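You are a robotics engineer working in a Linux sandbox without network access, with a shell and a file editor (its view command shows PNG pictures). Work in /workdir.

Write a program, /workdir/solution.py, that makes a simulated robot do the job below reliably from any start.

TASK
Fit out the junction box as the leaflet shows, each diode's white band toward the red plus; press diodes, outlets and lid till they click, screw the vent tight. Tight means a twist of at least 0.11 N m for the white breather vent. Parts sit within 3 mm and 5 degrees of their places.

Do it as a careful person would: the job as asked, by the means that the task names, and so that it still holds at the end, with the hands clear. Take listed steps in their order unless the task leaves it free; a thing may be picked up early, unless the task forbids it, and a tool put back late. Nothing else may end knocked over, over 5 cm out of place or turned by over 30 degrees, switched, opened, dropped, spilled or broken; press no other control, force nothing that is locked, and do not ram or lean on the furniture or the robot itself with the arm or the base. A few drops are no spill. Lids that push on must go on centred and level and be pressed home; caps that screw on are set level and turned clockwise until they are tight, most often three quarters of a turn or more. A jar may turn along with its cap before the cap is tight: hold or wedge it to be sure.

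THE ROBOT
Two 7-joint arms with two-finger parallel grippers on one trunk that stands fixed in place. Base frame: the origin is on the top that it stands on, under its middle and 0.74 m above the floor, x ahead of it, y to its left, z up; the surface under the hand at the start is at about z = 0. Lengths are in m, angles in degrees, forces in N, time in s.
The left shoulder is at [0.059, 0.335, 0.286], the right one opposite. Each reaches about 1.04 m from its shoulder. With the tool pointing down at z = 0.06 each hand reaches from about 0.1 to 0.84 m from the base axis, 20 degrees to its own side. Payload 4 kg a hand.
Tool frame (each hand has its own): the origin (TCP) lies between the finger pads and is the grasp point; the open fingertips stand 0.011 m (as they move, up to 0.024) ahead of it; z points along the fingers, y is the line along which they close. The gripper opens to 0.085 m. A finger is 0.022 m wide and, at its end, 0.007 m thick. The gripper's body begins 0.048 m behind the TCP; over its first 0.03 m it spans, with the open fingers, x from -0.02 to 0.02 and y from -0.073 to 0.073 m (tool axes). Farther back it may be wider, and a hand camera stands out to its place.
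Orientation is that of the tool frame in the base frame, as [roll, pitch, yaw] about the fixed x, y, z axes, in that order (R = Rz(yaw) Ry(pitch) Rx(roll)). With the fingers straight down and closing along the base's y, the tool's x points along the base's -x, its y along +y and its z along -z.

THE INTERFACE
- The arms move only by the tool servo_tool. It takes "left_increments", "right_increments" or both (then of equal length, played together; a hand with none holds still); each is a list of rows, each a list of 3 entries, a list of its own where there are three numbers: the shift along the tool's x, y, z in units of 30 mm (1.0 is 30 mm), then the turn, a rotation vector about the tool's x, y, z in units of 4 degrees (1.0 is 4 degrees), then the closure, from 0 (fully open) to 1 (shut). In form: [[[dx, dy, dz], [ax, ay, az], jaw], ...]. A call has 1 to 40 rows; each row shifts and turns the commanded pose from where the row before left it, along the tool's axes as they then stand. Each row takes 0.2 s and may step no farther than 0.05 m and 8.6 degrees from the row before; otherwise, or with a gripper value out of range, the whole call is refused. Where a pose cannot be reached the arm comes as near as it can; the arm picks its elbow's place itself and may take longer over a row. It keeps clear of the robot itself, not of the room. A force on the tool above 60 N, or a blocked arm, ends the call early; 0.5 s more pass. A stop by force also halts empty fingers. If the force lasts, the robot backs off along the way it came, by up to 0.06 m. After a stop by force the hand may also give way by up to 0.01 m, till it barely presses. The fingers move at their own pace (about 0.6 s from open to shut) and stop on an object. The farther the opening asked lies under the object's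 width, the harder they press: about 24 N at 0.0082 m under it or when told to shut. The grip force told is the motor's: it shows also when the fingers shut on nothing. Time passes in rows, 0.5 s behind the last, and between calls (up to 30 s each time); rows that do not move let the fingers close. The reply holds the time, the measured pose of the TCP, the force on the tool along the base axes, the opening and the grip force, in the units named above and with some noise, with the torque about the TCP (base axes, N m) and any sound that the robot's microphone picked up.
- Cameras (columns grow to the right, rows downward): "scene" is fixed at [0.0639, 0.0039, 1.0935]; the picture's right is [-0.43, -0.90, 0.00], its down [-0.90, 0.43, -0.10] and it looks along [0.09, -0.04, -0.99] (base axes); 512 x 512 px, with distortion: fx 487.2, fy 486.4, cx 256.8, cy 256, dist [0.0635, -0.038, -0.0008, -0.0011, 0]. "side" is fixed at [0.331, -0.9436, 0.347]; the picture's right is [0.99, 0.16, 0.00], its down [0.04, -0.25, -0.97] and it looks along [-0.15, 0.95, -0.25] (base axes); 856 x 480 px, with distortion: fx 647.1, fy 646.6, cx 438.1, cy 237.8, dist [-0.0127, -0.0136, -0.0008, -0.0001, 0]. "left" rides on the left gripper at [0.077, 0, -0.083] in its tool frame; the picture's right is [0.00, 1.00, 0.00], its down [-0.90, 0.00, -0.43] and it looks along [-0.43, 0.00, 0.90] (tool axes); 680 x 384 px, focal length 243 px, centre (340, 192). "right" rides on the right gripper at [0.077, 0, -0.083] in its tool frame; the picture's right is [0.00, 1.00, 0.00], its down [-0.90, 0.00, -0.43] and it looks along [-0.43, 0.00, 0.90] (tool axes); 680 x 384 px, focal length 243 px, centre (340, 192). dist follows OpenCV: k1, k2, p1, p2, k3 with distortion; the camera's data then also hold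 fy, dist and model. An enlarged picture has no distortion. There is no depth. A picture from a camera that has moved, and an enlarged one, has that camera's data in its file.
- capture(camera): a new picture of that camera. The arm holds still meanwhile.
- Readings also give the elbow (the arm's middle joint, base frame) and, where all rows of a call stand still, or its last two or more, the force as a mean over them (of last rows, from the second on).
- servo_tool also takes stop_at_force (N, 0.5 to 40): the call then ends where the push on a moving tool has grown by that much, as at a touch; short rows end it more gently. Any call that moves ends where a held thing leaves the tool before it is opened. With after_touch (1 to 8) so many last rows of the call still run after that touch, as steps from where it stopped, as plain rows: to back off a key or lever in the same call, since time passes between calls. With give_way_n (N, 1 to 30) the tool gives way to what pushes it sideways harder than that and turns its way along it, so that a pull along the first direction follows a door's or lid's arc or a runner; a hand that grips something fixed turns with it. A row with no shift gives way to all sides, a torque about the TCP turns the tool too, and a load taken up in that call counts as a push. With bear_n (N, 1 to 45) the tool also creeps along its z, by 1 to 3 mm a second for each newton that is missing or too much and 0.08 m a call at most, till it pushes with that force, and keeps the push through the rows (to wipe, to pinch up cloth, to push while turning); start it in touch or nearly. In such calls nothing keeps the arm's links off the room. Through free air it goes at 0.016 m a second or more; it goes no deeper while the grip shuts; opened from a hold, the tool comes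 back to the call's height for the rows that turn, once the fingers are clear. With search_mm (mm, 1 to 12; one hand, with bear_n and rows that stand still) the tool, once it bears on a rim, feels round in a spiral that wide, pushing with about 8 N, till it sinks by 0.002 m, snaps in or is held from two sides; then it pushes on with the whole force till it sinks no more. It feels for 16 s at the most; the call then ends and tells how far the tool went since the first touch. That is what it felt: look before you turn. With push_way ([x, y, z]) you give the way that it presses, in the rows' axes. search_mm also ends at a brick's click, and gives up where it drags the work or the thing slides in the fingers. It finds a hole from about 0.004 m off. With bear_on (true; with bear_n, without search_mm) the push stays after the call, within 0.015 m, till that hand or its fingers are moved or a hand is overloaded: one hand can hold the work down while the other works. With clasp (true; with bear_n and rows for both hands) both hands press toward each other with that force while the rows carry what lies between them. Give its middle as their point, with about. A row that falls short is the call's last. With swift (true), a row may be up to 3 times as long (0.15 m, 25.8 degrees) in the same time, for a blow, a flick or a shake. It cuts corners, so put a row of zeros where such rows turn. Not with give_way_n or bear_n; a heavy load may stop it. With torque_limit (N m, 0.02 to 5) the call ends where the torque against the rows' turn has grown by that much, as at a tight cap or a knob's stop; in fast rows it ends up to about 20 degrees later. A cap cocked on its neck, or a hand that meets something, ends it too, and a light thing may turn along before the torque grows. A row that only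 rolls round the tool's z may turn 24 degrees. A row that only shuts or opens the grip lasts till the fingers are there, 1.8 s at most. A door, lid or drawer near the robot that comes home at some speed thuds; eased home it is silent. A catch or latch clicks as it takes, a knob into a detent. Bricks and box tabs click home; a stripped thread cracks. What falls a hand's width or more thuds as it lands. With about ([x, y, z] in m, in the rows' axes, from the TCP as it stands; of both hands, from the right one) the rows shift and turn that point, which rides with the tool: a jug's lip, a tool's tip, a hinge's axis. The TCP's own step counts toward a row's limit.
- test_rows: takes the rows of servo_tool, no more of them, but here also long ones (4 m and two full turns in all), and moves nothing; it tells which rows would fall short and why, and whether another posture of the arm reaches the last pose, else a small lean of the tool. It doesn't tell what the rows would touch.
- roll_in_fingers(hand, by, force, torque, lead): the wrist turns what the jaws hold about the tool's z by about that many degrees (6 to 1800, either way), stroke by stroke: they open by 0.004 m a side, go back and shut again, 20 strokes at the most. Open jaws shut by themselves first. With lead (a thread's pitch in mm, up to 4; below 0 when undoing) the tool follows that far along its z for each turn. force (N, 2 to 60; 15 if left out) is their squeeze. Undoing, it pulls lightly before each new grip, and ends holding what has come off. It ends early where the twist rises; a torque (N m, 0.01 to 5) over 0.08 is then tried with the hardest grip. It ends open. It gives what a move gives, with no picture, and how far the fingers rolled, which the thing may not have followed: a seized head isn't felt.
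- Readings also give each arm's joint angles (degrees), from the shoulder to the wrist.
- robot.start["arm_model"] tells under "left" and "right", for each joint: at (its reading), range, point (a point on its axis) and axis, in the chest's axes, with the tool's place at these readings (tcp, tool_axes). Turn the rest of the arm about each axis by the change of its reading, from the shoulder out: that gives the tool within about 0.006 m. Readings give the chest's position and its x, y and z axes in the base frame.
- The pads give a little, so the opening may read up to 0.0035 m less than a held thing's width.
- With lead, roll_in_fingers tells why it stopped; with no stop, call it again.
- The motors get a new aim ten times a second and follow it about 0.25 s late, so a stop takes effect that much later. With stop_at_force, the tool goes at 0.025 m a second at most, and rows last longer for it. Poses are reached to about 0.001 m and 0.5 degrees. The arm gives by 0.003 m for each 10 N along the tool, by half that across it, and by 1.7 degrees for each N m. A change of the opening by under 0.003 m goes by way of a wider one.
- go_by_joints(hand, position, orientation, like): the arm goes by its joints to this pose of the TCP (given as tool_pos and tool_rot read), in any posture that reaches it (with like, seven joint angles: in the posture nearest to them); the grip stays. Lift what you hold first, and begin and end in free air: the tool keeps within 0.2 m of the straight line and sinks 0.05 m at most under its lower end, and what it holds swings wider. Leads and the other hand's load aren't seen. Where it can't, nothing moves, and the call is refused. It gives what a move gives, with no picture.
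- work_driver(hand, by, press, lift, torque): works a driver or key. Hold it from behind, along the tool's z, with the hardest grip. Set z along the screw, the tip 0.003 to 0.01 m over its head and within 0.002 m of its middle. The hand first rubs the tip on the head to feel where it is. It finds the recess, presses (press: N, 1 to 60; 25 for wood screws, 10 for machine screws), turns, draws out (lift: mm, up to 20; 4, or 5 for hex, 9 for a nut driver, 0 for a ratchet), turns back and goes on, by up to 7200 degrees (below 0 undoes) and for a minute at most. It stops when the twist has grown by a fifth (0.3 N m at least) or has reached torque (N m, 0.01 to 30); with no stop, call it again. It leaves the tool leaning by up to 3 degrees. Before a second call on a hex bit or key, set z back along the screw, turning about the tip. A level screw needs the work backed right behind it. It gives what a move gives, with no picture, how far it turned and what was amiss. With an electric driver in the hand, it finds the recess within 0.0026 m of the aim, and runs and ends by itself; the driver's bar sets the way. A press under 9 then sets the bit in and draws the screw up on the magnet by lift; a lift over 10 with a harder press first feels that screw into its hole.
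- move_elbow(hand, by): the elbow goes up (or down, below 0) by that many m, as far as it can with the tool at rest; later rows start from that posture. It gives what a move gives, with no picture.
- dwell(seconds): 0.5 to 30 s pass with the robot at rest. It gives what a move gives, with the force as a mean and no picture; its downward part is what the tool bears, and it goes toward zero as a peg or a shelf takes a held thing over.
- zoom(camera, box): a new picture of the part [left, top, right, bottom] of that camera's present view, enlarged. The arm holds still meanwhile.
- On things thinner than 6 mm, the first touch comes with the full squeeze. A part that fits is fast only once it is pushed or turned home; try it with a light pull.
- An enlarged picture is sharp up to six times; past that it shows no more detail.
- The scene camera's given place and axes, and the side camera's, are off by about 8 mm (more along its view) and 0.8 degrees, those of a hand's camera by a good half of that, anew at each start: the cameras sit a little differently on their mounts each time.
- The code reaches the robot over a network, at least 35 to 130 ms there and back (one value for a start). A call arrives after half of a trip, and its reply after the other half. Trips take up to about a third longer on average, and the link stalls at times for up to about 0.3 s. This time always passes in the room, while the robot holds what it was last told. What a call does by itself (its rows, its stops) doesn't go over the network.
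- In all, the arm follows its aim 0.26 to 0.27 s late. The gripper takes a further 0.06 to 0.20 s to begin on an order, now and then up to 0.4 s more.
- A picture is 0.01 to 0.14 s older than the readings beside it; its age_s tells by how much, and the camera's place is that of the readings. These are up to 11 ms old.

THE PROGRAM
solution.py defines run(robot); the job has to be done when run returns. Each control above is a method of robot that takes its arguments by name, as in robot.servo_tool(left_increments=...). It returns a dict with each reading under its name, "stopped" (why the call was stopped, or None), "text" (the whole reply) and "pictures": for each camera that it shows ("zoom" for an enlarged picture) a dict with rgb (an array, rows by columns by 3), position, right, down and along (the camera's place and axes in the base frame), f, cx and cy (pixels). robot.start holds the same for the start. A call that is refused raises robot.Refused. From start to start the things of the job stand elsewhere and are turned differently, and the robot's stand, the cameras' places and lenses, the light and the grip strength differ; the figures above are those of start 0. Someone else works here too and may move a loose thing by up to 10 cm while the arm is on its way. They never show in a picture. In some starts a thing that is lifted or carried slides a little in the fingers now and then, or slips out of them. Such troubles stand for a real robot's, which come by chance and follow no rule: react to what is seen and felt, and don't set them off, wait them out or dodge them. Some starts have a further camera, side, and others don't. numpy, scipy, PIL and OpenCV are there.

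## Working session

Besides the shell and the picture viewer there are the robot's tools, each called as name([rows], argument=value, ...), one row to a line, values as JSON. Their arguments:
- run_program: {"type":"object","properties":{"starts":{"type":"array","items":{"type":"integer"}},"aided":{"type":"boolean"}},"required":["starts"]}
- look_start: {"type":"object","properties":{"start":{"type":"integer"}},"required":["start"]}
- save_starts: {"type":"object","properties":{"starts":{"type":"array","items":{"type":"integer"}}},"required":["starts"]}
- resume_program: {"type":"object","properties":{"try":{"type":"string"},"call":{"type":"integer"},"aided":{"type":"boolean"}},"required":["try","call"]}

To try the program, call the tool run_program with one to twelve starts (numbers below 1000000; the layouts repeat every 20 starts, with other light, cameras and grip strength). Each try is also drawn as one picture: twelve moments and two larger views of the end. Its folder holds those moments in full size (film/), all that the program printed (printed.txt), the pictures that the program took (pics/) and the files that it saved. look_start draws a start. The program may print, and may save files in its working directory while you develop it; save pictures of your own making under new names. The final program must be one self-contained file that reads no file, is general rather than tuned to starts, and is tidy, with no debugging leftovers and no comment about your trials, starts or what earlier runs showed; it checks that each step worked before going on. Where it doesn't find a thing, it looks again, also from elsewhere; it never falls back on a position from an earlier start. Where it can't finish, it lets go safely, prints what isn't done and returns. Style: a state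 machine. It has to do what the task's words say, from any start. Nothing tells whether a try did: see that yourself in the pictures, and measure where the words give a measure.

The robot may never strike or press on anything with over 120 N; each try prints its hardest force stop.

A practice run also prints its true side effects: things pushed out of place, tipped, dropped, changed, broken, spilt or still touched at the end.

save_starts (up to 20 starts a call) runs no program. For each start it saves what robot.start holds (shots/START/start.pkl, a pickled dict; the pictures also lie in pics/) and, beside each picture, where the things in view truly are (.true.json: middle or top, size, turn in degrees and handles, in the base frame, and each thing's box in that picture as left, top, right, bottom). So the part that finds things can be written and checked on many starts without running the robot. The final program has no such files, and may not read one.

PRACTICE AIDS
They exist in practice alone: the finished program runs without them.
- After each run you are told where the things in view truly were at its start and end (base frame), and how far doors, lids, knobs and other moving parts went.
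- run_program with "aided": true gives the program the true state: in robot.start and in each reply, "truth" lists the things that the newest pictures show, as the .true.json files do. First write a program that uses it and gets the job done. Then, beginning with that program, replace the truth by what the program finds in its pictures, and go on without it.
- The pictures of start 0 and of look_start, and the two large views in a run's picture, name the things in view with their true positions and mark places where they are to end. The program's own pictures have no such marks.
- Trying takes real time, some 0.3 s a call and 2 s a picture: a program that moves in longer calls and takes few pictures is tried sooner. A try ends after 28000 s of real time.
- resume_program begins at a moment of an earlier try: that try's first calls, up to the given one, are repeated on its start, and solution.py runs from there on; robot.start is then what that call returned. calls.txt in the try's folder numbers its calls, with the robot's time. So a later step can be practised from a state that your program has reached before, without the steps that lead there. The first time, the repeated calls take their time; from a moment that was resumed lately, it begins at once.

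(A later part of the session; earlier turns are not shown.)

```bash
cd /workdir && wc -l src/*.py && cat src/00_head.py src/10_geom.py src/20_parts.py
```

```text
   11 src/00_head.py
  163 src/10_geom.py
  139 src/20_parts.py
  142 src/30_vision.py
  120 src/35_find.py
  198 src/37_stray.py
  232 src/40_arm.py
   76 src/50_bench.py
   70 src/60_grip.py
  543 src/70_job.py
 1694 total
import itertools
import re
from dataclasses import dataclass, field
from enum import Enum, auto
from functools import lru_cache

import cv2
import numpy as np
from scipy import ndimage
from scipy.optimize import least_squares
from scipy.spatial.transform import Rotation
# ---------------------------------------------------------------- frames and solids

X, Y, Z = np.eye(3)


def frame(at=(0, 0, 0), turn=(0, 0, 0)):
    """A rigid pose from a place and a rotation vector."""
    pose = np.eye(4)
    pose[:3, :3] = cv2.Rodrigues(np.radians(np.asarray(turn, float)))[0]
    pose[:3, 3] = at
    return pose


def inverse(pose):
    return np.linalg.inv(pose)


def apply(pose, points):
    return np.asarray(points, float) @ pose[:3, :3].T + pose[:3, 3]


def turn_of(pose):
    return Rotation.from_matrix(pose[:3, :3]).as_rotvec(degrees=True)


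def heading_of(pose):
    return np.degrees(np.arctan2(pose[1, 0], pose[0, 0]))


def levelled(pose):
    return frame(pose[:3, 3], heading_of(pose) * Z)


def upturned(axis):
    """The least turn that makes an axis point up."""
    return frame(turn=Rotation.align_vectors([Z], [axis])[0].as_rotvec(degrees=True))


def alike(pose, other, shift, turn):
    """Whether two poses differ by no more than that shift and turn."""
    step = inverse(pose) @ other
    return np.linalg.norm(step[:3, 3]) <= shift and np.linalg.norm(turn_of(step)) <= turn


def unit(vectors):
    return vectors / np.maximum(np.linalg.norm(vectors, axis=-1, keepdims=True), 1e-9)


def dot(a, b):
    return np.sum(a * b, axis=-1)


class Prism:
    """A convex anticlockwise outline, drawn out along one axis."""

    def __init__(self, colour, outline, span, axis=2, fillet=0.0):
        self.colour, self.fillet = colour, fillet
        self.flat = span[1] - span[0] < 0.1
        self.round = len(outline) > 8
        axes = np.roll(np.eye(3), axis + 1, axis=1)
        ring = np.asarray(outline, float) @ axes[:2]
        self.axis = axes[2]
        self.rings = [ring + end * self.axis for end in span]
        self.corners = np.vstack(self.rings)
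        self.sides = unit(np.cross(np.roll(ring, -1, axis=0) - ring, self.axis))
        self.normals = np.vstack([self.sides, -self.axis, self.axis])
        self.offsets = np.r_[dot(self.sides, ring), -span[0], span[1]]

    def distance(self, points):
        """How far points are outside at least; below zero inside."""
        return (points @ self.normals.T - self.offsets).max(axis=-1)

    def normal_at(self, point):
        return self.normals[np.argmax(self.normals @ point - self.offsets)]

    def entry(self, origin, rays):
        """At what multiple of each ray it enters the prism; infinite where it misses."""
        slope = rays @ self.normals.T + 1e-12
        crossing = (self.offsets - self.normals @ origin) / slope
        near = np.where(slope < 0, crossing, 0).max(axis=-1)
        far = np.where(slope > 0, crossing, np.inf).min(axis=-1)
        return np.where(near < far, near, np.inf)

    def edges(self):
        """Yields each edge's ends, its two faces' normals and whether it is a true corner."""
        low, high = self.rings
        for i, side in enumerate(self.sides):
            j = (i + 1) % len(low)
            yield high[i], high[j], self.axis, side, True
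            if not self.flat:
                yield low[i], low[j], -self.axis, side, True
                yield low[i], high[i], self.sides[i - 1], side, not self.round


def box(colour, x, y, z, fillet=0.0):
    """Each extent is a pair of ends, or a length about zero."""
    x, y, z = (sorted(e) if np.ndim(e) else (-e / 2, e / 2) for e in (x, y, z))
    return Prism(colour, [(x[0], y[0]), (x[1], y[0]), (x[1], y[1]), (x[0], y[1])], z, 2, fillet)


def rod(colour, centre, diameter, span, axis=2, fillet=0.0):
    angles = np.linspace(0, 2 * np.pi, 24, endpoint=False)
    outline = centre + 0.503 * diameter * np.c_[np.cos(angles), np.sin(angles)]
    return Prism(colour, outline, span, axis, fillet)


class Shape:
    """A union of prisms, with sample points along the edges that a picture can show."""

    def __init__(self, prisms, spacing=1.0):
        self.prisms = prisms
        self.corners = np.vstack([prism.corners for prism in prisms])
        table = np.vstack([self._samples(prism, spacing) for prism in prisms])
        self.points, self.tangents, self.first, self.second = np.hsplit(table[:, :12], 4)
        self.sharp, self.flat, self.fillets = table[:, 12] > 0, table[:, 13] > 0, table[:, 14:]

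    def _samples(self, prism, spacing):
        rows = []
        for a, b, first, second, sharp in prism.edges():
            count = max(1, round(np.linalg.norm(b - a) / spacing))
            rest = np.r_[unit(b - a), first, second, sharp, prism.flat, prism.fillet * sharp]
            rows += [np.r_[a + (b - a) * (i + 0.5) / count, rest] for i in range(count)]
        rows = np.array(rows)
        for other in self.prisms:
            if other is not prism and other.colour == prism.colour:
                for a, b in ((0.1, -0.005), (-0.005, 0.1)):
                    beside = rows[:, :3] + a * rows[:, 6:9] + b * rows[:, 9:12]
                    rows = rows[other.distance(beside) > 0]
        return rows

    def distance(self, points):
        return np.min([prism.distance(points) for prism in self.prisms], axis=0)

    def hides(self, eye, points):
        solid = [prism for prism in self.prisms if not prism.flat]
        return np.any([prism.entry(eye, points - eye) < 1 for prism in solid], axis=0)

    def outline(self, eye):
        """Points, tangents and weights of the edges that can be seen from the eye."""
        sight = unit(eye - self.points)
        first, second = dot(self.first, sight) > 0, dot(self.second, sight) > 0
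        rim = first != second
        outward = self.first + self.second
        across = unit(np.cross(self.tangents, sight))
        bulge = np.where(rim[:, None], across * np.sign(dot(across, outward))[:, None], unit(outward))
        points = self.points + self.fillets * (bulge - outward)
        seen = rim | (first & self.sharp)
        seen[seen] = ~self.hides(eye, (self.points + 0.1 * outward)[seen])
        weights = np.where(rim | self.flat, 1.0, 0.4)
        return points[seen], self.tangents[seen], weights[seen]


def distance_to(things, points):
    """How far points are outside all these shapes, each given with its pose."""
    return np.min([shape.distance(apply(inverse(pose), points)) for shape, pose in things], axis=0)


def hidden_by(things, eye, points):
    hidden = np.zeros(points.shape[:-1], bool)
    for shape, pose in things:
        back = inverse(pose)
        hidden |= shape.hides(apply(back, eye), apply(back, points))
    return hidden
# ---------------------------------------------------------------- the parts

BOTH = (1, -1)
FLOOR, RIM = 10.0, 36.0      # the housing's floor and rim over the bench
ROW, PITCH = 6.0, 26.0       # the row of terminals in the housing


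def about(middle, length):
    return middle - length / 2, middle + length / 2


def print_on(height):
    return height, height + 0.02


def housing_shape():
    """The housing in its nest: x points away from the notches, y toward the red plus."""
    ink, wall, front = print_on(FLOOR + 0.3), (6, RIM), (-50, -47)
    prisms = [box("red", about(37, 14.4), about(52, 4.4), ink),
              box("red", about(37, 4.4), about(52, 14.4), ink),
              box("blue", about(37, 4.4), about(-52, 14.4), ink),
              box("nest", 132, 168, (0, 5.6), 0.5),
              box("black", 100, 132, (6, FLOOR), 0.5),
              box("black", (47, 50), 132, wall, 0.5),
              box("black", front, 132, (6, 16), 0.5)]
    prisms += [box("black", front, y, wall, 0.5) for y in ((-66, -45.4), (-32.6, 30.6), (47.4, 66))]
    for y in (PITCH, 0, -PITCH):
        prisms += [box("white", about(37, 1.15), about(y, 20.4), ink),
                   box("white", about(37, 10.4), (y + 3.8, y + 6.15), ink),
                   Prism("white", [(31.65, y - 5.25), (42.35, y - 5.25), (37, y + 4.2)], ink)]
    for side in BOTH:
        prisms += [box("black", 100, (side * 63, side * 66), wall, 0.5),
                   box("nest", (side * 50.6, side * 58.6), 106, (5, 16), 0.5),
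                   box("nest", 80, (side * 66.6, side * 74.6), (5, 16), 0.5)]
        prisms += [rod("black", (ROW + side * 13, k * PITCH), 5, (9, 16.5), fillet=1)
                   for k in (-1.5, -0.5, 0.5, 1.5)]
    return Shape(prisms, 1.5)


def block_shape():
    prisms = [box("cream", 39.9, 17.9, print_on(-0.02)), box("ivory", 40, 18, (0, 6)), box("brass", 40, 18, (6, 10))]
    for side in BOTH:
        prisms += [rod("hole", (side * 13, 0), 5.5, print_on(10)),
                   rod("hole", (0, side * 5), 3.4, print_on(10))]
    return Shape(prisms)


def diode_shape():
    """The white band is at +y."""
    return Shape([box("black", 14, (-11.5, 6.3), (7, 19), 0.8), box("white", 14, (6.3, 11.5), (7, 19), 0.8)]
                 + [rod("steel", (0, side * 8), 3, (0, 7), fillet=0.6) for side in BOTH], 0.7)


def outlet_shape(colour, web, tip):
    """The origin is under the groove that takes the wall; the copper strip points along x."""
    axis = (0, 10)
    return Shape([box(colour, (1.8, 4.9), 22, (0, 20), 0.2), box(colour, (-4.9, -1.8), 22, (0, 20), 0.2),
                  box(colour, 9, web, (0, 20)), box("copper", (4.9, 38), 7.8, (4.2, 5.4)),
                  rod("black", axis, 15.3, (-13.4, -4.9), 0, 1), rod(colour, axis, 17.8, (-27.2, -13.4), 0, 1.5),
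                  rod("black", axis, tip, (-40, -27.2), 0, 1.5)])


def lid_shape():
    prisms = [box("black", 100, 132, (6, 9.5), 0.8), box("black", 93, 125, (0, 6)),
              rod("black", (0, 0), 23.4, (9, 21.5), fillet=0.3), rod("hole", (0, 0), 11, print_on(21.5))]
    prisms += [box("black", about(8 * k, 3.4), (side * 13.4, side * 50), (9, 22), 0.6)
               for k in range(-2, 3) for side in BOTH]
    return Shape(prisms, 2.0)


def vent_shape():
    return Shape([rod("white", (0, 0), 21.7, (7, 18.8), fillet=0.8), rod("steel", (0, 0), 10, (0, 7), fillet=0.8),
                  rod("grey", (0, 0), 12, print_on(18.8))])


@dataclass
class Span:
    """A line through a part along which the fingers can close on it."""
    centre: tuple
    axis: np.ndarray
    width: float
    fits_in: bool = False    # whether the fingers have room at the part's seat


@dataclass
class Kind:
    """A sort of thing. Its origin is at its bottom when it is upright."""
    name: str
    shape: Shape
    period: float            # the turn about z after which it is the same again
    ups: list                # which of its axes may point up when it lies on the bench
    spans: list = field(default_factory=list)
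    shelf: float = 0.0       # the fingertips stay this far over its bottom
    entry: float = 0.0       # how far over its seat it stops when it misses the way in
    inside: float = 0.0      # how far over its seat it stops at most when it has found the way in
    clicks: bool = False

    def __post_init__(self):
        low, high = self.shape.corners.min(axis=0), self.shape.corners.max(axis=0)
        self.middle, self.top = (low + high) / 2, high[2]
        self.bounds = np.array(list(itertools.product(*zip(low, high), [1]))).T
        self.symmetries = np.array([frame(turn=heading * Z) for heading in np.arange(0, 360, self.period)])
        self.radius = np.linalg.norm(self.shape.corners - self.middle, axis=1).max()

    def twins(self, pose):
        """The poses in which it is the same as in this one."""
        return pose @ self.symmetries

    def apart(self, pose, other):
        """How far its corners are in one pose from those in the other."""
        return np.linalg.norm((self.twins(pose) - other) @ self.bounds, axis=1).mean(axis=1).min()

    def resting(self, up):
        """Its pose on the bench, with that axis up and its middle over the origin."""
        pose = upturned(up)
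        return frame((*-apply(pose, self.middle)[:2], -(self.shape.corners @ up).min())) @ pose


def outlet(colour, web, tip):
    nut = (-20.3, 0, 10)
    return Kind(f"{colour} outlet", outlet_shape(colour, web, tip), 360, [Z, Y, -Y, -Z],
                [Span(nut, Y, 17.8, True), Span(nut, Z, 17.8), Span((-1, 0, 6), X, 78)], 3, 20, 14, True)


HOUSING = Kind("housing", housing_shape(), 360, [Z])
BLOCK = Kind("terminal block", block_shape(), 180, [Z, Y, X, -Z],
             [Span((0, 0, 5), X, 40, True), Span((0, 0, 5), Y, 18), Span((0, 0, 5), Z, 10)], 2, 6.5, 3)
DIODE = Kind("diode", diode_shape(), 360, [Z, X, -X, Y, -Y, -Z],
             [Span((0, 0, 13), X, 14, True), Span((0, 0, 13), Y, 23), Span((0, 0, 9.5), Z, 19)], 9, 7, 4, True)
RED_OUTLET, BLUE_OUTLET = outlet("red", 16, 13.3), outlet("blue", 12, 10)
LID = Kind("lid", lid_shape(), 180, [Z], [Span((0, 0, 15), X, 23.4, True)], 11.5, 6, 3, True)
VENT = Kind("vent", vent_shape(), 15, [Z, X, -Z],
            [Span((0, 0, 13), frame(turn=a * Z)[:3, 0], 21.7, True) for a in range(0, 180, 30)], 9, 7, 5.5)

# The leaflet's steps in their order: each part and its seat in the housing.
STEPS = ([(BLOCK, (ROW, k * PITCH, FLOOR)) for k in (1.5, 0.5, -0.5, -1.5)]
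         + [(DIODE, (ROW, k * PITCH, FLOOR + 3)) for k in (1, 0, -1)]
         + [(RED_OUTLET, (-48.5, 39, 16)), (BLUE_OUTLET, (-48.5, -39, 16)),
            (LID, (0, 0, RIM - 6)), (VENT, (0, 0, 45.7))])
```

```bash
cd /workdir && cat src/30_vision.py src/35_find.py
```

```text
# ---------------------------------------------------------------- pictures

class Picture:
    """An undistorted picture and its camera.

    mount corrects the camera's given pose; screens are shapes, with their poses, that are in the way."""

    def __init__(self, data, mount, screens=()):
        self.rgb = np.asarray(data["rgb"], np.float32)
        self.given = frame(1000 * np.asarray(data["position"]))
        self.given[:3, :3] = Rotation.from_matrix(
            np.column_stack([data["right"], data["down"], data["along"]])).as_matrix()
        self.focal = data["f"]
        self.centre = np.array([data["cx"], data["cy"]]) - 0.5
        self.tones = cv2.GaussianBlur(np.sqrt(self.rgb + 10), (0, 0), 0.8)
        self.mount, self.screens = mount, list(screens)

    @property
    def camera(self):
        return self.given @ self.mount

    @property
    def eye(self):
        return self.camera[:3, 3]

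    def project(self, points):
        local = apply(inverse(self.camera), points)
        return local[..., :2] / np.maximum(local[..., 2:], 1) * self.focal + self.centre

    def ray(self, pixels):
        """Directions in the camera's own axes."""
        flat = (np.asarray(pixels) - self.centre) / self.focal
        return np.concatenate([flat, np.ones_like(flat[..., :1])], axis=-1)

    def contains(self, pixels, border=0):
        size = np.array(self.rgb.shape[1::-1]) - 1
        return np.all((pixels >= border) & (pixels <= size - border), axis=-1)

    def shows(self, points):
        return self.contains(self.project(points), 4) & ~hidden_by(self.screens, self.eye, points)


def sample(image, pixels):
    return cv2.remap(image, pixels.astype(np.float32), None, cv2.INTER_LINEAR,
                     borderMode=cv2.BORDER_REPLICATE)


def match_edges(picture, shape, pose, reach):
    """Pairs the shape's visible edge points with picture edges up to reach away.

    Gives the points, for each the normal of the plane through the eye and the edge that
    was found (camera axes), and a weight that is zero where there is no edge."""
    points, tangents, weights = shape.outline(apply(inverse(pose), picture.eye))
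    world = apply(pose, points)
    keep = picture.shows(world)
    points, tangents, weights, world = points[keep], tangents[keep], weights[keep], world[keep]
    if not len(points):
        return points, points, weights
    pixels = picture.project(world)
    along = unit(picture.project(apply(pose, points + 0.1 * tangents)) - pixels)
    across = along[:, ::-1] * (1, -1)
    span = max(2.0, reach * picture.focal / np.linalg.norm(world - picture.eye, axis=1).mean())
    steps = np.arange(-round(2 * span) - 3, round(2 * span) + 4) / 2
    line = pixels[:, None] + steps[:, None] * across[:, None]
    profile = sum(sample(picture.tones, line + k * along[:, None]) for k in (-1.5, 0, 1.5)) / 3
    slope = np.linalg.norm(profile[:, 4:] - profile[:, :-4], axis=-1)
    before, middle, after, steps = slope[:, :-2], slope[:, 1:-1], slope[:, 2:], steps[3:-3]
    merit = np.sqrt(middle) * (middle >= before) * (middle > after) * np.exp(-(steps / span) ** 2)
    best = np.arange(len(points)), merit.argmax(axis=1)
    before, middle, after = before[best], middle[best], after[best]
    fine = np.clip((after - before) / np.maximum(2 * middle - before - after, 1e-6) / 4, -0.5, 0.5)
    found = pixels + (steps[best[1]] + fine)[:, None] * across
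    planes = unit(np.cross(picture.ray(found), picture.ray(found + along)))
    return points, planes, weights * np.clip((middle - 0.25) / 0.8, 0, 1) * (merit[best] > 0)


def misfit(camera, pose, match):
    """How far each matched edge point lies beside its line of sight."""
    return dot(apply(inverse(camera) @ pose, match[0]), match[1])


def strain(camera, pose, match, tolerance):
    """Misfits for least squares; those well beyond the tolerance count for little."""
    off = misfit(camera, pose, match)
    return off / 0.1 * np.sqrt(12 * match[2] / (len(off) + 20) / (1 + (off / tolerance) ** 2))


def confirmed(picture, shape, pose):
    """For each of the shape's visible edge points, with what weight the picture confirms it."""
    match = match_edges(picture, shape, pose, 1.0)
    pixel = np.linalg.norm(pose[:3, 3] - picture.eye) / picture.focal
    return match[2] * (np.abs(misfit(picture.camera, pose, match)) < 0.35 + 0.5 * pixel)


def agreement(picture, shape, pose):
    """The share of the shape's visible edges that the picture confirms."""
    points, _, weights = shape.outline(apply(inverse(pose), picture.eye))
    return confirmed(picture, shape, pose).sum() / (weights[picture.shows(apply(pose, points))].sum() + 5)


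def fit(pictures, shape, pose, slack, reach=3.0, axes=None):
    """The pose that lays the shape's edges on those in the pictures.

    slack is how far it may be off: three shifts and three turns, in the axes given or level ones."""
    axes = frame(pose[:3, 3]) if axes is None else axes
    local = inverse(axes) @ pose

    def moved(step):
        return axes @ frame(*np.split(step * slack, 2)) @ local

    def residuals(step, matches, tolerance):
        return np.concatenate([step] + [strain(p.camera, moved(step), m, tolerance) for p, m in zip(pictures, matches)])

    step = np.zeros(6)
    for span in np.geomspace(reach, 0.6, 5):
        matches = [match_edges(picture, shape, moved(step), span) for picture in pictures]
        step = least_squares(residuals, step, args=(matches, span / 2), max_nfev=8).x
    return moved(step)


def fit_mount(pictures, shape, poses):
    """Corrects the pictures' common mount till they all see a level shape in one place; gives its pose.

    poses are where each picture by itself has the shape."""
    middle = np.mean([pose[:3, 3] for pose in poses], axis=0) * (1, 1, 0)
    first = frame(middle, (0, 0, heading_of(poses[0])))

    def unpack(step):
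        return frame(step[:3], step[3:6]), first @ frame((*step[6:8], 0), (0, 0, step[8]))

    def residuals(step, matches, tolerance):
        mount, pose = unpack(step)
        return np.concatenate([step[:3] / 5, step[3:6] / 0.5]
                              + [strain(p.given @ mount, pose, m, tolerance) for p, m in zip(pictures, matches)])

    step = np.zeros(9)
    for tolerance in (30, 0.5, 0.3, 0.25):
        matches = [match_edges(picture, shape, pose, 0.8) for picture, pose in zip(pictures, poses)]
        step = least_squares(residuals, step, args=(matches, tolerance), max_nfev=15).x
        pictures[0].mount[:], pose = unpack(step)
        poses = [pose] * len(pictures)
    return pose
# ---------------------------------------------------------------- finding things

# Ranges of lightness, warmth and greenness, as logarithms relative to the bench's own colour.
COLOURS = {"bench": ((-0.8, 0.4), (-0.05, 0.06), (-0.025, 0.025)),
           "black": ((-3.0, -0.65), (0.08, 0.35), (-0.06, 0.04)),
           "hole": ((-3.0, -0.8), (0.0, 2.0), (-0.1, 0.5)),
           "nest": ((-0.9, -0.2), (0.1, 0.22), (-0.03, 0.03)),
           "grey": ((-0.4, 0.08), (0.14, 0.28), (-0.03, 0.03)),
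           "white": ((-0.1, 1.0), (0.19, 0.42), (-0.03, 0.03)),
           "ivory": ((-0.9, 1.0), (0.18, 0.45), (-0.03, 0.05)),
           "cream": ((0.05, 1.0), (0.32, 0.45), (-0.01, 0.04)),
           "brass": ((-0.8, 0.8), (0.33, 1.3), (0.08, 0.28)),
           "copper": ((-0.8, 0.5), (0.8, 1.35), (-0.08, 0.06)),
           "red": ((-2.0, 0.1), (0.8, 1.9), (-0.8, -0.25)),
           "blue": ((-1.8, 0.0), (-1.3, -0.3), (-0.18, 0.0))}
COLOUR_MARGIN = np.array([0.25, 0.06, 0.04])
ON_BENCH = np.array([3, 3, 0.2, 1, 1, 6])


def shades(rgb):
    red, green, blue = np.moveaxis(np.log(rgb + 8), -1, 0)
    return np.stack([(red + green + blue) / 3, red - blue, green - (red + blue) / 2], axis=-1)


def square(centre, half, cell):
    """A level grid of points, half cells to each side of the centre."""
    steps = cell * np.arange(-half, half + 1)
    return centre + np.stack(np.meshgrid(steps, steps, 0), axis=-1)[:, :, 0]


def bench_shade(picture, centre):
    """The bluest of the light colours that are common around the centre."""
    points = square(centre * (1, 1, 0), 40, 4)
    tints = shades(sample(picture.rgb, picture.project(points)))[picture.shows(points)]
    if not len(tints):
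        return np.zeros(3)
    light = tints[tints[:, 0] > np.percentile(tints[:, 0], 90) - 0.6]
    return np.median(light[light[:, 1] < np.percentile(light[:, 1], 15) + 0.06], axis=0)


class Patch:
    """A square of a picture, laid flat at the height of its centre, as maps of how well each colour fits."""

    def __init__(self, picture, centre, radius, cell):
        self.picture, self.centre, self.cell = picture, np.asarray(centre, float), cell
        self.half = round(radius / cell)
        self.points = square(self.centre, self.half, cell)
        pixels = picture.project(self.points)
        self.seen = picture.contains(pixels)
        blur = 0.3 * cell * picture.focal / np.linalg.norm(self.centre - picture.eye)
        self.tints = shades(sample(cv2.GaussianBlur(picture.rgb, (0, 0), blur), pixels))
        self.tints -= bench_shade(picture, self.centre)
        self.maps = {colour: self.match(colour) for colour in COLOURS}

    def match(self, colour, shade=0.0):
        """A map of how well the colour fits, if it may be darker by shade."""
        low, high = np.transpose(COLOURS[colour])
        excess = (self.tints - np.clip(self.tints, low - shade * X, high)) / COLOUR_MARGIN
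        return (np.exp(-np.minimum(dot(excess, excess), 20)) * self.seen).astype(np.float32)

    def paint(self, shape, pose, half):
        """Masks of the colours that the shape shows, half cells to each side of the centre."""
        eye, canvas = self.picture.eye, np.full((2 * half + 1,) * 2, -1, np.int32)
        corners = [apply(pose, prism.corners) for prism in shape.prisms]
        order = sorted(range(len(corners)), key=lambda i: (round(corners[i][:, 2].max(), 2),
                                                           -np.linalg.norm(corners[i].mean(axis=0) - eye)))
        for i in order:
            flat = eye + (corners[i] - eye) * (self.centre[2] - eye[2]) / (corners[i][:, 2:] - eye[2])
            cells = np.round(8 * ((flat - self.centre)[:, :2] / self.cell + half)).astype(np.int32)
            cv2.fillConvexPoly(canvas, cv2.convexHull(cells), i, shift=3)
        names = np.array([prism.colour for prism in shape.prisms] + ["bench"])
        return {str(colour): (names == colour)[canvas] for colour in np.unique(names)}

    def likeness(self, shape, pose, half):
        """For each cell, how well the shape and the bench around it fit when shifted there from the centre."""
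        shares, says = {}, []
        for colour, mask in self.paint(shape, pose, half).items():
            depth = cv2.distanceTransform(mask.astype(np.uint8), cv2.DIST_L2, 3)
            kernel = np.clip(depth - 0.8, 0, 1) * (colour != "bench" or depth < 5)
            if colour in COLOURS and kernel.any():
                shares[colour] = np.abs(cv2.filter2D(self.maps[colour], -1, kernel / kernel.sum()))
                says.append(min(1.0, kernel.sum() * self.cell ** 2 / 40))
        mean = np.average(np.sqrt(list(shares.values())), axis=0, weights=says) ** 2
        return mean * np.minimum(1, 0.4 + shares["bench"])


def ranked(sightings):
    return sorted(sightings, key=lambda sighting: -sighting[0])


def spot(patch, kind, up, radius):
    """Where, by its colours, the thing may lie within radius of the centre: (likeness, pose), the best first."""
    period, size = kind.period if up[2] else 360, kind.radius / patch.cell
    poses = [frame(patch.centre * (1, 1, 0), heading * Z) @ kind.resting(up)
             for heading in np.linspace(0, period, int(period * size / 160) + 1, endpoint=False)]
    likeness = np.array([patch.likeness(kind.shape, pose, round(1.2 * size) + 6) for pose in poses])
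    best, which, shifts = likeness.max(axis=0), likeness.argmax(axis=0), patch.points - patch.centre
    peaks = (best == ndimage.maximum_filter(best, round(2 * size))) & (best > 0.45)
    peaks &= np.abs(shifts).max(axis=-1) <= radius
    return ranked((best[i], frame(shifts[i]) @ poses[which[i]]) for i in zip(*np.nonzero(peaks)))


def locate(pictures, kind, ups, centre, radius):
    """Spots the thing in the first picture and fits its edges in all: (merit, pose), the best first."""
    cell = min(3.0, max(kind.radius / 18, radius / 110))
    patch = Patch(pictures[0], (centre[0], centre[1], 12), radius + kind.radius + 10, cell)
    sightings = []
    for up in ups:
        for likeness, pose in spot(patch, kind, up, radius)[:5]:
            pose = fit(pictures, kind.shape, pose, ON_BENCH, 1.5 + 1.5 * cell)
            sightings.append((likeness * np.mean([agreement(p, kind.shape, pose) for p in pictures]), pose))
    return ranked(sightings)


def fit_at_any_depth(picture, shape, pose):
    """Fits a shape whose distance from the camera is only roughly known."""
    sight = unit(pose[:3, 3] - picture.eye)
    fits = [fit([picture], shape, frame(depth * sight) @ pose, np.array([3, 3, 3, 0.3, 0.3, 2]), 3)
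            for depth in (-14, -7, 0, 7, 14)]
    return max(fits, key=lambda fitted: agreement(picture, shape, fitted))
```

```bash
cd /workdir && cat src/37_stray.py src/40_arm.py
```

```text
# ---------------------------------------------------------------- finding a thing that lies anyhow

SLOPES, SHADES = (0.55, 0.85), (1.6, 0.8, 0.0)    # the less a face looks up, the darker it may be
SLANTS = 12                  # how many directions of edges are told apart
SAMPLES = 60                 # how many points of its edges, and of its surface, stand for a view of a thing
ANYHOW = np.array([4, 4, 4, 12, 12, 12])


def sphere(count):
    """Evenly spread directions."""
    height, angle = 1 - (2 * np.arange(count) + 1) / count, np.arange(count) * np.pi * (3 - 5 ** 0.5)
    return np.c_[np.sqrt(1 - height ** 2) * np.cos(angle), np.sqrt(1 - height ** 2) * np.sin(angle), height]


def spread(weights):
    """Indices that share the weights out evenly."""
    return np.searchsorted(np.cumsum(weights), (np.arange(SAMPLES) + 0.5) / SAMPLES * weights.sum())


def slant_of(vectors):
    return np.round(np.arctan2(vectors[..., 1], vectors[..., 0]) / np.pi * SLANTS).astype(int) % SLANTS


class Looks:
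    """What a kind of thing shows of its edges and its surface, seen from each of many directions."""

    def __init__(self, kind):
        self.kind, shape = kind, kind.shape
        self.cell = kind.radius ** 0.5 / 2.4
        ends = shape.corners.min(axis=0) - 1, shape.corners.max(axis=0) + 1
        points = np.random.default_rng(0).uniform(*ends, (40000, 3))
        points = points[np.abs(shape.distance(points) - 0.3) < 0.25][:600]
        prisms = [min(shape.prisms, key=lambda prism: prism.distance(point)) for point in points]
        self.skin, self.normals, colours = map(np.array, zip(*[
            (point, prism.normal_at(point), prism.colour.replace("ivory", "cream"))
            for point, prism in zip(points, prisms) if prism.colour not in ("steel", "hole")]))
        self.colours, self.layers, counts = np.unique(colours, return_inverse=True, return_counts=True)
        self.weights = counts[self.layers] ** -0.5
        self.directions = sphere(400)
        self.edges, self.tangents, self.spots, sizes = map(np.array, zip(*map(self._aspect, self.directions)))
        self.usual_size = sizes.mean(axis=0)
        self.sizes = np.sqrt(sizes / self.usual_size)

    def facing(self, eye):
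        """How much each point of the surface counts as seen from the eye."""
        squareness = np.maximum(0, dot(self.normals, unit(eye - self.skin)))
        return self.weights * squareness * ~self.kind.shape.hides(eye, self.skin)

    def _aspect(self, direction):
        eye = self.kind.middle + 250 * direction
        (points, tangents, weights), facing = self.kind.shape.outline(eye), self.facing(eye)
        return points[spread(weights)], tangents[spread(weights)], spread(facing), (weights.sum(), facing.sum())

    def attitudes(self):
        """Poses with the thing's middle at the origin, turned every way."""
        step = 115 * self.cell / self.kind.radius
        ups = [up for up in [*self.kind.ups, *sphere(round(41000 / step ** 2))] if up[2] > 0.6 or self.kind is not LID]
        spins = np.array([frame(turn=heading * Z) for heading in np.arange(0, 360, step)])
        return np.concatenate([spins @ upturned(up) @ frame(-self.kind.middle) for up in ups])


class Evidence:
    """What the edges and colours in one picture, beyond those of its known screens, say for a thing."""

    def __init__(self, picture, looks, centre, radius):
        self.picture, self.looks = picture, looks
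        self.fine = max(3, round(looks.cell * picture.focal / np.linalg.norm(picture.eye - centre)))
        self.half = round(radius / looks.cell)
        self.patch = Patch(picture, centre, self.half * looks.cell, looks.cell / self.fine)
        self.matches, self.news = self._colours()
        self.known = self._known_edges()
        edges = ndimage.maximum_filter(self._edges() * (1 - 0.55 * self.known), (1, self.fine + 1, self.fine + 1))
        merits = np.concatenate([(edges - 0.4) / 0.6, *(self.matches + self.news - 1)]) * self.clear
        merits = ndimage.uniform_filter(merits, (1, self.fine, self.fine))[:, ::self.fine, ::self.fine]
        self.merits = np.round(100 * merits).astype(np.int8)

    def flat(self, points):
        """Where points show in the patch, as columns and rows of its coarse cells."""
        eye, centre = self.picture.eye, self.patch.centre
        places = eye + (points - eye) * (centre[2] - eye[2]) / (points[..., 2:] - eye[2])
        return (places - centre)[..., :2] / self.looks.cell + self.half

    def _cells(self, points):
        cells = np.clip(np.round(self.fine * self.flat(points)).astype(int), 0, 2 * self.patch.half)
        return cells[..., 1], cells[..., 0]

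    def _slants(self, points, tangents):
        return slant_of(self.flat(points + tangents) - self.flat(points))

    def _colours(self):
        """Maps of where the thing's colours fit, in each shade, and of where they do so unexpectedly."""
        patch, eye = self.patch, self.picture.eye
        rays = patch.points[::2, ::2] - eye
        nearest, expected = np.full(rays.shape[:2], np.inf), np.full(rays.shape[:2], "bench", "U8")
        for shape, pose in self.picture.screens:
            for prism in shape.prisms:
                entry = prism.entry(apply(inverse(pose), eye), rays @ pose[:3, :3])
                expected[entry < nearest] = prism.colour
                nearest = np.minimum(entry, nearest)
        doubled = np.ix_(*[np.arange(len(patch.seen)) // 2] * 2)
        self.clear = patch.seen & (nearest[doubled] > 0.7)
        usual = np.max([np.maximum(patch.maps[colour], 0.6 * patch.match(colour, SHADES[0]))
                        * ndimage.binary_dilation(expected == colour)[doubled]
                        for colour in np.unique(expected) if colour in COLOURS], axis=0)
        matches = np.array([[patch.match(colour, shade) for colour in self.looks.colours] for shade in SHADES])
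        size = round(4 * self.looks.kind.radius / patch.cell)
        widespread = 2 * ndimage.uniform_filter(matches * (1 - usual), (1, 1, size, size))
        return matches, matches * (1 - np.clip(widespread, usual, 1))

    def _edges(self):
        """For each slant, a map of the picture's edges."""
        patch = self.patch
        tones = sample(self.picture.tones, self.picture.project(patch.points))
        pixel = np.linalg.norm(self.picture.eye - patch.centre) / self.picture.focal
        down, across = np.gradient(cv2.GaussianBlur(tones, (0, 0), 0.7), patch.cell / pixel / 2.5, axis=(0, 1))
        slope = np.sqrt(dot(down, down) + dot(across, across))
        twice = np.arctan2(-2 * dot(down, across), dot(down, down) - dot(across, across))
        slants = np.arange(SLANTS)[:, None, None] * 2 * np.pi / SLANTS
        crest = slope > 0.75 * ndimage.maximum_filter(slope, 3)
        return np.clip((slope - 0.25) / 0.6, 0, 1) * crest * np.clip(2.4 * np.cos(twice - slants) - 1.1, 0, 1)

    def _known_edges(self):
        marks = np.zeros((SLANTS, *self.patch.seen.shape), bool)
        for shape, pose in self.picture.screens:
            points, tangents, _ = shape.outline(apply(inverse(pose), self.picture.eye))
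            points, tangents = apply(pose, points), tangents @ pose[:3, :3].T
            seen = self.picture.shows(points + 2 * unit(self.picture.eye - points))
            marks[(self._slants(points, tangents)[seen], *self._cells(points[seen]))] = True
        size = 2 * round(1 / self.patch.cell) + 1
        return ndimage.maximum_filter(marks, (3, size, size), mode="wrap")

    def votes(self, attitudes, places):
        """Yields for each attitude how much speaks for the thing's middle being at each of the places."""
        looks, middle = self.looks, self.patch.centre
        turns, origins = attitudes[:, :3, :3].transpose(0, 2, 1), attitudes[:, None, :3, 3] + middle
        aspects = np.argmax(turns @ (self.picture.eye - middle) @ looks.directions.T, axis=1)
        edges, spots = looks.edges[aspects] @ turns + origins, looks.spots[aspects]
        shade = np.digitize((looks.normals[spots] @ turns)[..., 2], SLOPES)
        layers = np.stack([self._slants(edges, looks.tangents[aspects] @ turns),
                           SLANTS + shade * len(looks.colours) + looks.layers[spots]], axis=1)
        shifts = np.round(self.flat(places)).astype(int) - self.half
        first, size = shifts.min(axis=0), np.ptp(shifts, axis=0) + 1
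        picks = (shifts - first) @ (1, size[0])
        cells = self.flat(np.stack([edges, looks.skin[spots] @ turns + origins], axis=1))
        cells = np.clip(np.round(cells).astype(int) + first, 0, 2 * self.half + 1 - size)
        windows = np.lib.stride_tricks.sliding_window_view(self.merits, size[::-1], axis=(1, 2))
        for layer, cell, weights in zip(layers, cells, (looks.sizes[aspects] / SAMPLES / 100).astype(np.float32)):
            sums = windows[layer, cell[..., 1], cell[..., 0]].sum(axis=1, dtype=np.int16)
            yield (weights @ sums.reshape(2, -1))[picks]

    def tally(self, pose):
        """Of the edges and of the surface at this pose: how much is in view, is confirmed, and is so unexpectedly."""
        looks, picture = self.looks, self.picture
        eye = apply(inverse(pose), picture.eye)
        points, tangents, weights = looks.kind.shape.outline(eye)
        seen = picture.shows(apply(pose, points))
        points, tangents = apply(pose, points[seen]), tangents[seen] @ pose[:3, :3].T
        found = confirmed(picture, looks.kind.shape, pose)
        known = self.known[(self._slants(points, tangents), *self._cells(points))]
        skin = apply(pose, looks.skin)
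        facing = looks.facing(eye) * picture.shows(skin)
        spots = (np.digitize(looks.normals @ pose[2, :3], SLOPES), looks.layers, *self._cells(skin))
        return np.array([[weights[seen].sum(), facing.sum()], [found.sum(), facing @ self.matches[spots]],
                         [found[~known].sum(), facing @ self.news[spots]]]) / looks.usual_size


def best_guesses(views, looks, radius, count):
    """The distinct poses within radius of the views' centre that they speak for most."""
    attitudes, kind = looks.attitudes(), looks.kind
    level = square(views[0].patch.centre * (1, 1, 0), round(radius / looks.cell), looks.cell).reshape(-1, 3)
    places = np.concatenate([level + height * Z for height in np.arange(6, 68, 1.8 * looks.cell)])
    peaks = []
    for attitude, *votes in zip(attitudes, *[view.votes(attitudes, places) for view in views]):
        total = sum(votes) * (places[:, 2] + apply(attitude, kind.shape.corners)[:, 2].min() > -looks.cell)
        peaks.append((total.max(), frame(places[total.argmax()]) @ attitude))
    guesses = []
    for _, pose in ranked(peaks):
        if not any(kind.apart(pose, other) < 2.2 * looks.cell for other in guesses):
            guesses.append(pose)
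        if len(guesses) == count:
            break
    return guesses


def rummage(pictures, kind, centre, radius, known, count=20):
    """Seeks the thing at any height and tilt among the known shapes: (merit, pose), the best first."""
    looks, centre = Looks(kind), np.array([centre[0], centre[1], 25.0])
    views = [Evidence(picture, looks, centre, 1.2 * (radius + kind.radius) + 25) for picture in pictures]
    sightings = []
    for pose in best_guesses(views, looks, radius, count):
        for reach in (1.5 * looks.cell, 1.5):
            pose = fit(pictures, kind.shape, pose, ANYHOW, reach)
        T = np.mean([view.tally(pose) for view in views], axis=0)
        edges = apply(pose, kind.shape.points)
        afloat = min(edges[:, 2].min(), distance_to(known, edges).min())
        sunk = np.mean(distance_to(known, apply(pose, looks.skin)) < -1)
        sightings.append(((T, afloat, sunk), pose))
    return sightings
# ---------------------------------------------------------------- the arms

UPPER_ARM, FOREARM, WRIST_TO_TCP = 421.0, 314.0, 310.0
WIDEST = 85.0
CRUISE = 100.0               # TCP height at which an empty hand clears everything on the bench
PADS = frame(18 * Z)         # where the fingers hold a part
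DOWN = frame(turn=(0, 180, 0))
HAND_BODY = [box("black", 40, 130, (-100, -55)), box("black", (-55, 40), 80, (-300, -82)),
             box("black", (40, 100), 34, (-170, -84))]


class Setback(Exception):
    """A step did not work out."""


def fingertip(opening):
    """How far the fingertips stand ahead of the TCP."""
    return float(np.interp(opening, (0, 14, 22, 42, 64, 75, 85), (23.9, 24.2, 24.0, 22.1, 18.0, 14.8, 10.8)))


def fingers(opening):
    tip, half = fingertip(opening), opening / 2
    links = ((22, 7, (tip - 38, tip)), (16, 13, (tip - 38, tip - 6.5)), (30, 16, (-60, tip - 37)),
             (30, 34, (-60, tip - 43)))
    return [box("black", width, (side * half, side * (half + thickness)), span)
            for width, thickness, span in links for side in BOTH]


def hand_pose(at, heading, lean=0.0):
    """Fingers down; at heading zero they close along y and the camera is on the robot's side."""
    return frame(at, (0, 0, heading)) @ DOWN @ frame(turn=(0, lean, 0))


def raised(pose, by):
    return frame((0, 0, by)) @ pose


def backed_off(tool, by):
    """The tool drawn up as steeply as it can be without coming nearer to what is between the fingers."""
    return frame(by * unit(Z - tool[2, 1] * tool[:3, 1])) @ tool


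def between(start, end, stride, swing):
    """Evenly spaced poses after start up to end."""
    shift, turn = end[:3, 3] - start[:3, 3], turn_of(inverse(start) @ end)
    count = int(max(np.linalg.norm(shift) / stride, np.linalg.norm(turn) / swing)) + 1
    return [frame(shift * k / count) @ start @ frame(turn=turn * k / count) for k in range(1, count + 1)]


def pushed_out(pose, point, centre, radius):
    """The pose shifted level so that the point is at least radius from the centre."""
    away = point[:2] - centre[:2]
    return frame((*(unit(away) * max(0.0, radius - np.linalg.norm(away))), 0)) @ pose


class Arm:
    """One arm with its gripper and its camera."""

    def __init__(self, robot, name):
        self.robot, self.name, self.reading = robot, name, robot.start
        self.sign = 1 if name == "right" else -1
        joints = 1000 * (np.array(robot.start["arm_model"][name]["point"]) + robot.start["chest position"])
        self.shoulder = np.r_[joints[0, :2], joints[1, 2]]
        self.closure, self.heard = 0.0, ""
        self.mount = np.eye(4)
        self.lens = Picture(robot.start["pictures"][name], self.mount)
        self.lens.given = inverse(self.pose) @ self.lens.given

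    def read(self, what):
        return np.array(self.reading[f"{self.name}_{what}"], float)

    @property
    def pose(self):
        turn = Rotation.from_euler("xyz", self.read("tool_rot"), degrees=True)
        return frame(1000 * self.read("tool_pos"), turn.as_rotvec(degrees=True))

    @property
    def opening(self):
        return 1000 * float(self.read("gripper_width"))

    @property
    def spin(self):
        return self.sign * self.read("joint angles")[6]

    @property
    def twisted(self):
        joints = self.read("joint angles")
        return joints[1] < -15 or abs(joints[2]) > 85 or joints[5] < 0

    @property
    def heard_click(self):
        return "snap" in self.heard or "click" in self.heard

    def bearing(self, point):
        return np.degrees(np.arctan2(point[1] - self.shoulder[1], point[0] - self.shoulder[0]))

    def posture(self, pose):
        """Joint angles with the elbow up, or None where the pose is out of easy reach."""
        wrist = apply(pose, (0, 0, -WRIST_TO_TCP))
        line = wrist - self.shoulder
        span = np.linalg.norm(line)
        other_arm = self.shoulder[:2] * (1, -1) + (50, 0)
        if not 262 < span < 705 or min(np.linalg.norm(p[:2] - other_arm) for p in (wrist, pose[:3, 3])) < 170:
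            return None
        at_wrist = np.degrees(np.arccos((FOREARM ** 2 + span ** 2 - UPPER_ARM ** 2) / (2 * FOREARM * span)))
        at_shoulder = np.degrees(np.arccos((UPPER_ARM ** 2 + span ** 2 - FOREARM ** 2) / (2 * UPPER_ARM * span)))
        slope, bearing = np.degrees(np.arccos(line[2] / span)), self.bearing(wrist)
        forearm = frame(turn=(0, 0, bearing)) @ frame(turn=(0, slope + at_wrist, 0))
        hand = forearm[:3, :3].T @ pose[:3, :3]
        twist, bend, spin = np.degrees([np.arctan2(hand[1, 2], hand[0, 2]), np.arccos(np.clip(hand[2, 2], -1, 1)),
                                        np.arctan2(hand[2, 1], hand[2, 0])])
        least_bend = np.degrees(np.arccos(pose[:3, 2] @ line / span)) - at_wrist
        if abs(bearing) > 125 or abs(twist) > 85 or least_bend < 8 or bend > 108 or abs(spin) > 168:
            return None
        return np.array([self.sign * bearing, slope - at_shoulder, 0, at_wrist + at_shoulder,
                         -self.sign * twist, bend, self.sign * spin])

    def rows(self, poses):
        steps = [inverse(a) @ b for a, b in zip([self.pose] + poses, poses)]
        return [[(step[:3, 3] / 30).tolist(), (turn_of(step) / 4).tolist(), self.closure] for step in steps]

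    def rest(self, count):
        return [[[0, 0, 0], [0, 0, 0], self.closure]] * count

    def play(self, rows, **options):
        """Runs rows; tells whether they all ran."""
        for first in range(0, len(rows), 40):
            self.reading = self.robot.servo_tool(**{f"{self.name}_increments": rows[first:first + 40]}, **options)
            self.heard += "".join(re.findall(r"heard:.*", self.reading["text"]))
            if self.reading["stopped"]:
                return False
        return True

    def can_follow(self, poses):
        sparse = poses[::-(len(poses) // 40 + 1)][::-1]
        return "fall short" not in self.robot.test_rows(**{f"{self.name}_increments": self.rows(sparse)})["text"]

    def glide(self, goal, stride=20.0, **options):
        """A straight move, stride a row."""
        return self.play(self.rows(between(self.pose, goal, stride, 6)) + self.rest(1), **options)

    def feel(self, goal, stride):
        """A slow straight move that ends at a touch; tells whether it got there untouched."""
        return self.glide(goal, stride, stop_at_force=4)

    def bear(self, force, rows, **options):
        """Pushes straight down."""
        self.play(self.rest(rows), bear_n=force, push_way=(-self.pose[2, :3]).tolist(), **options)

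    def rise(self, by):
        """Goes straight up, taking back first what the arm gave under a push."""
        self.glide(raised(self.pose, by + 0.45 * max(0.0, self.read("ft_force")[2] - 1)), 10)

    def _heading(self, pose, joints):
        """The pose's heading, with whole turns counted as the wrist's joints have them."""
        upright = Rotation.align_vectors([-Z], [pose[:3, 2]])[0].apply(pose[:3, 1])
        heading = np.degrees(np.arctan2(-upright[0], upright[1]))
        near = self.bearing(pose[:3, 3]) + 180 + self.sign * joints[6]
        return heading + 360 * round((near - heading) / 360)

    def _clear_of_trunk(self, pose):
        pose = pushed_out(pose, apply(pose, (0, 0, -WRIST_TO_TCP)), self.shoulder, 290)
        for post in (np.zeros(3), self.shoulder * (1, -1, 1)):
            pose = pushed_out(pose, pose[:3, 3], post, 175)
        return pose

    def route(self, goal, joints, height):
        """Up, over with the fingers straight down, and down, turning the way that the last joint has room for."""
        ends = [raised(pose, max(0.0, height - pose[2, 3])) for pose in (self.pose, goal)]
        first, last = (np.r_[pose[:3, 3], self._heading(pose, spin)]
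                       for pose, spin in zip(ends, (self.read("joint angles"), joints)))
        count = int(max(np.linalg.norm((last - first)[:3]) / 36, abs(last[3] - first[3]) / 8)) + 2
        sweep = [self._clear_of_trunk(hand_pose(state[:3], state[3])) for state in np.linspace(first, last, count)]
        poses = [self.pose]
        for corner in [ends[0], *sweep, ends[1], goal]:
            if not np.allclose(corner, poses[-1], atol=1e-4):
                poses += between(poses[-1], corner, 45, 8.4)
        return poses[1:] or poses

    def travel(self, goal, height, room):
        """Goes to the goal, at least that high and higher where room(pose) runs short on the way."""
        joints = self.posture(goal)
        if joints is None:
            raise Setback("a pose is out of reach")
        for straighten in (self.twisted, True):
            if straighten:
                self._straighten()
            wanted = min(20, room(self.pose) - 1, room(goal) - 1)
            for level in np.linspace(height, 330, 7):
                poses = self.route(goal, joints, level)
                if min(map(room, poses)) >= wanted:
                    break
            if self.can_follow(poses):
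                if not self.play(self.rows(poses) + self.rest(2)):
                    raise Setback(self.reading["stopped"])
                return
        raise Setback("the arm finds no way to a pose")

    def _straighten(self):
        """Takes up the elbow-up posture again, high over the bench."""
        above = self._clear_of_trunk(raised(self.pose, max(0.0, 180 - self.pose[2, 3])))
        self.glide(raised(self.pose, above[2, 3] - self.pose[2, 3]), 40)
        self.glide(above, 40)
        self.reading = self.robot.move_elbow(hand=self.name, by=0.3)
        joints = self.posture(self.pose)
        if self.twisted and joints is not None:
            self.reading = self.robot.go_by_joints(hand=self.name, position=self.read("tool_pos").tolist(),
                                                   orientation=self.read("tool_rot").tolist(), like=joints.tolist())

    @property
    def berth(self):
        """A pose out on the arm's own side, clear of the other arm and of the scene camera's view."""
        place = np.r_[self.shoulder[:2] + (130, -self.sign * 320), 230]
        return hand_pose(place, self.bearing(place) + 180 + np.clip(self.spin, -110, 110))

    def open_to(self, opening):
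        self.closure = float(np.clip(1 - opening / WIDEST, 0, 1))
        self.play(self.rest(2))

    def look(self, point, radius, screens=()):
        """A picture, enlarged so as to show just what lies within radius of the point."""
        self.lens.mount = self.mount
        local = apply(inverse(self.pose), point)
        size = np.array(self.lens.rgb.shape[1::-1])
        depth = max(apply(inverse(self.lens.camera), local)[2], 1)
        half = size * np.clip(self.lens.focal * radius / depth / size[1], 1 / 12, 0.45)
        middle = np.clip(self.lens.project(local), half, size - half)
        window = np.r_[middle - half, middle + half].round().astype(int).tolist()
        picture = Picture(self.robot.zoom(camera=self.name, box=window)["pictures"]["zoom"], self.mount,
                          [(Shape(fingers(self.opening), 50), self.pose), *screens])
        picture.given = self.pose @ self.lens.given
        return picture
```

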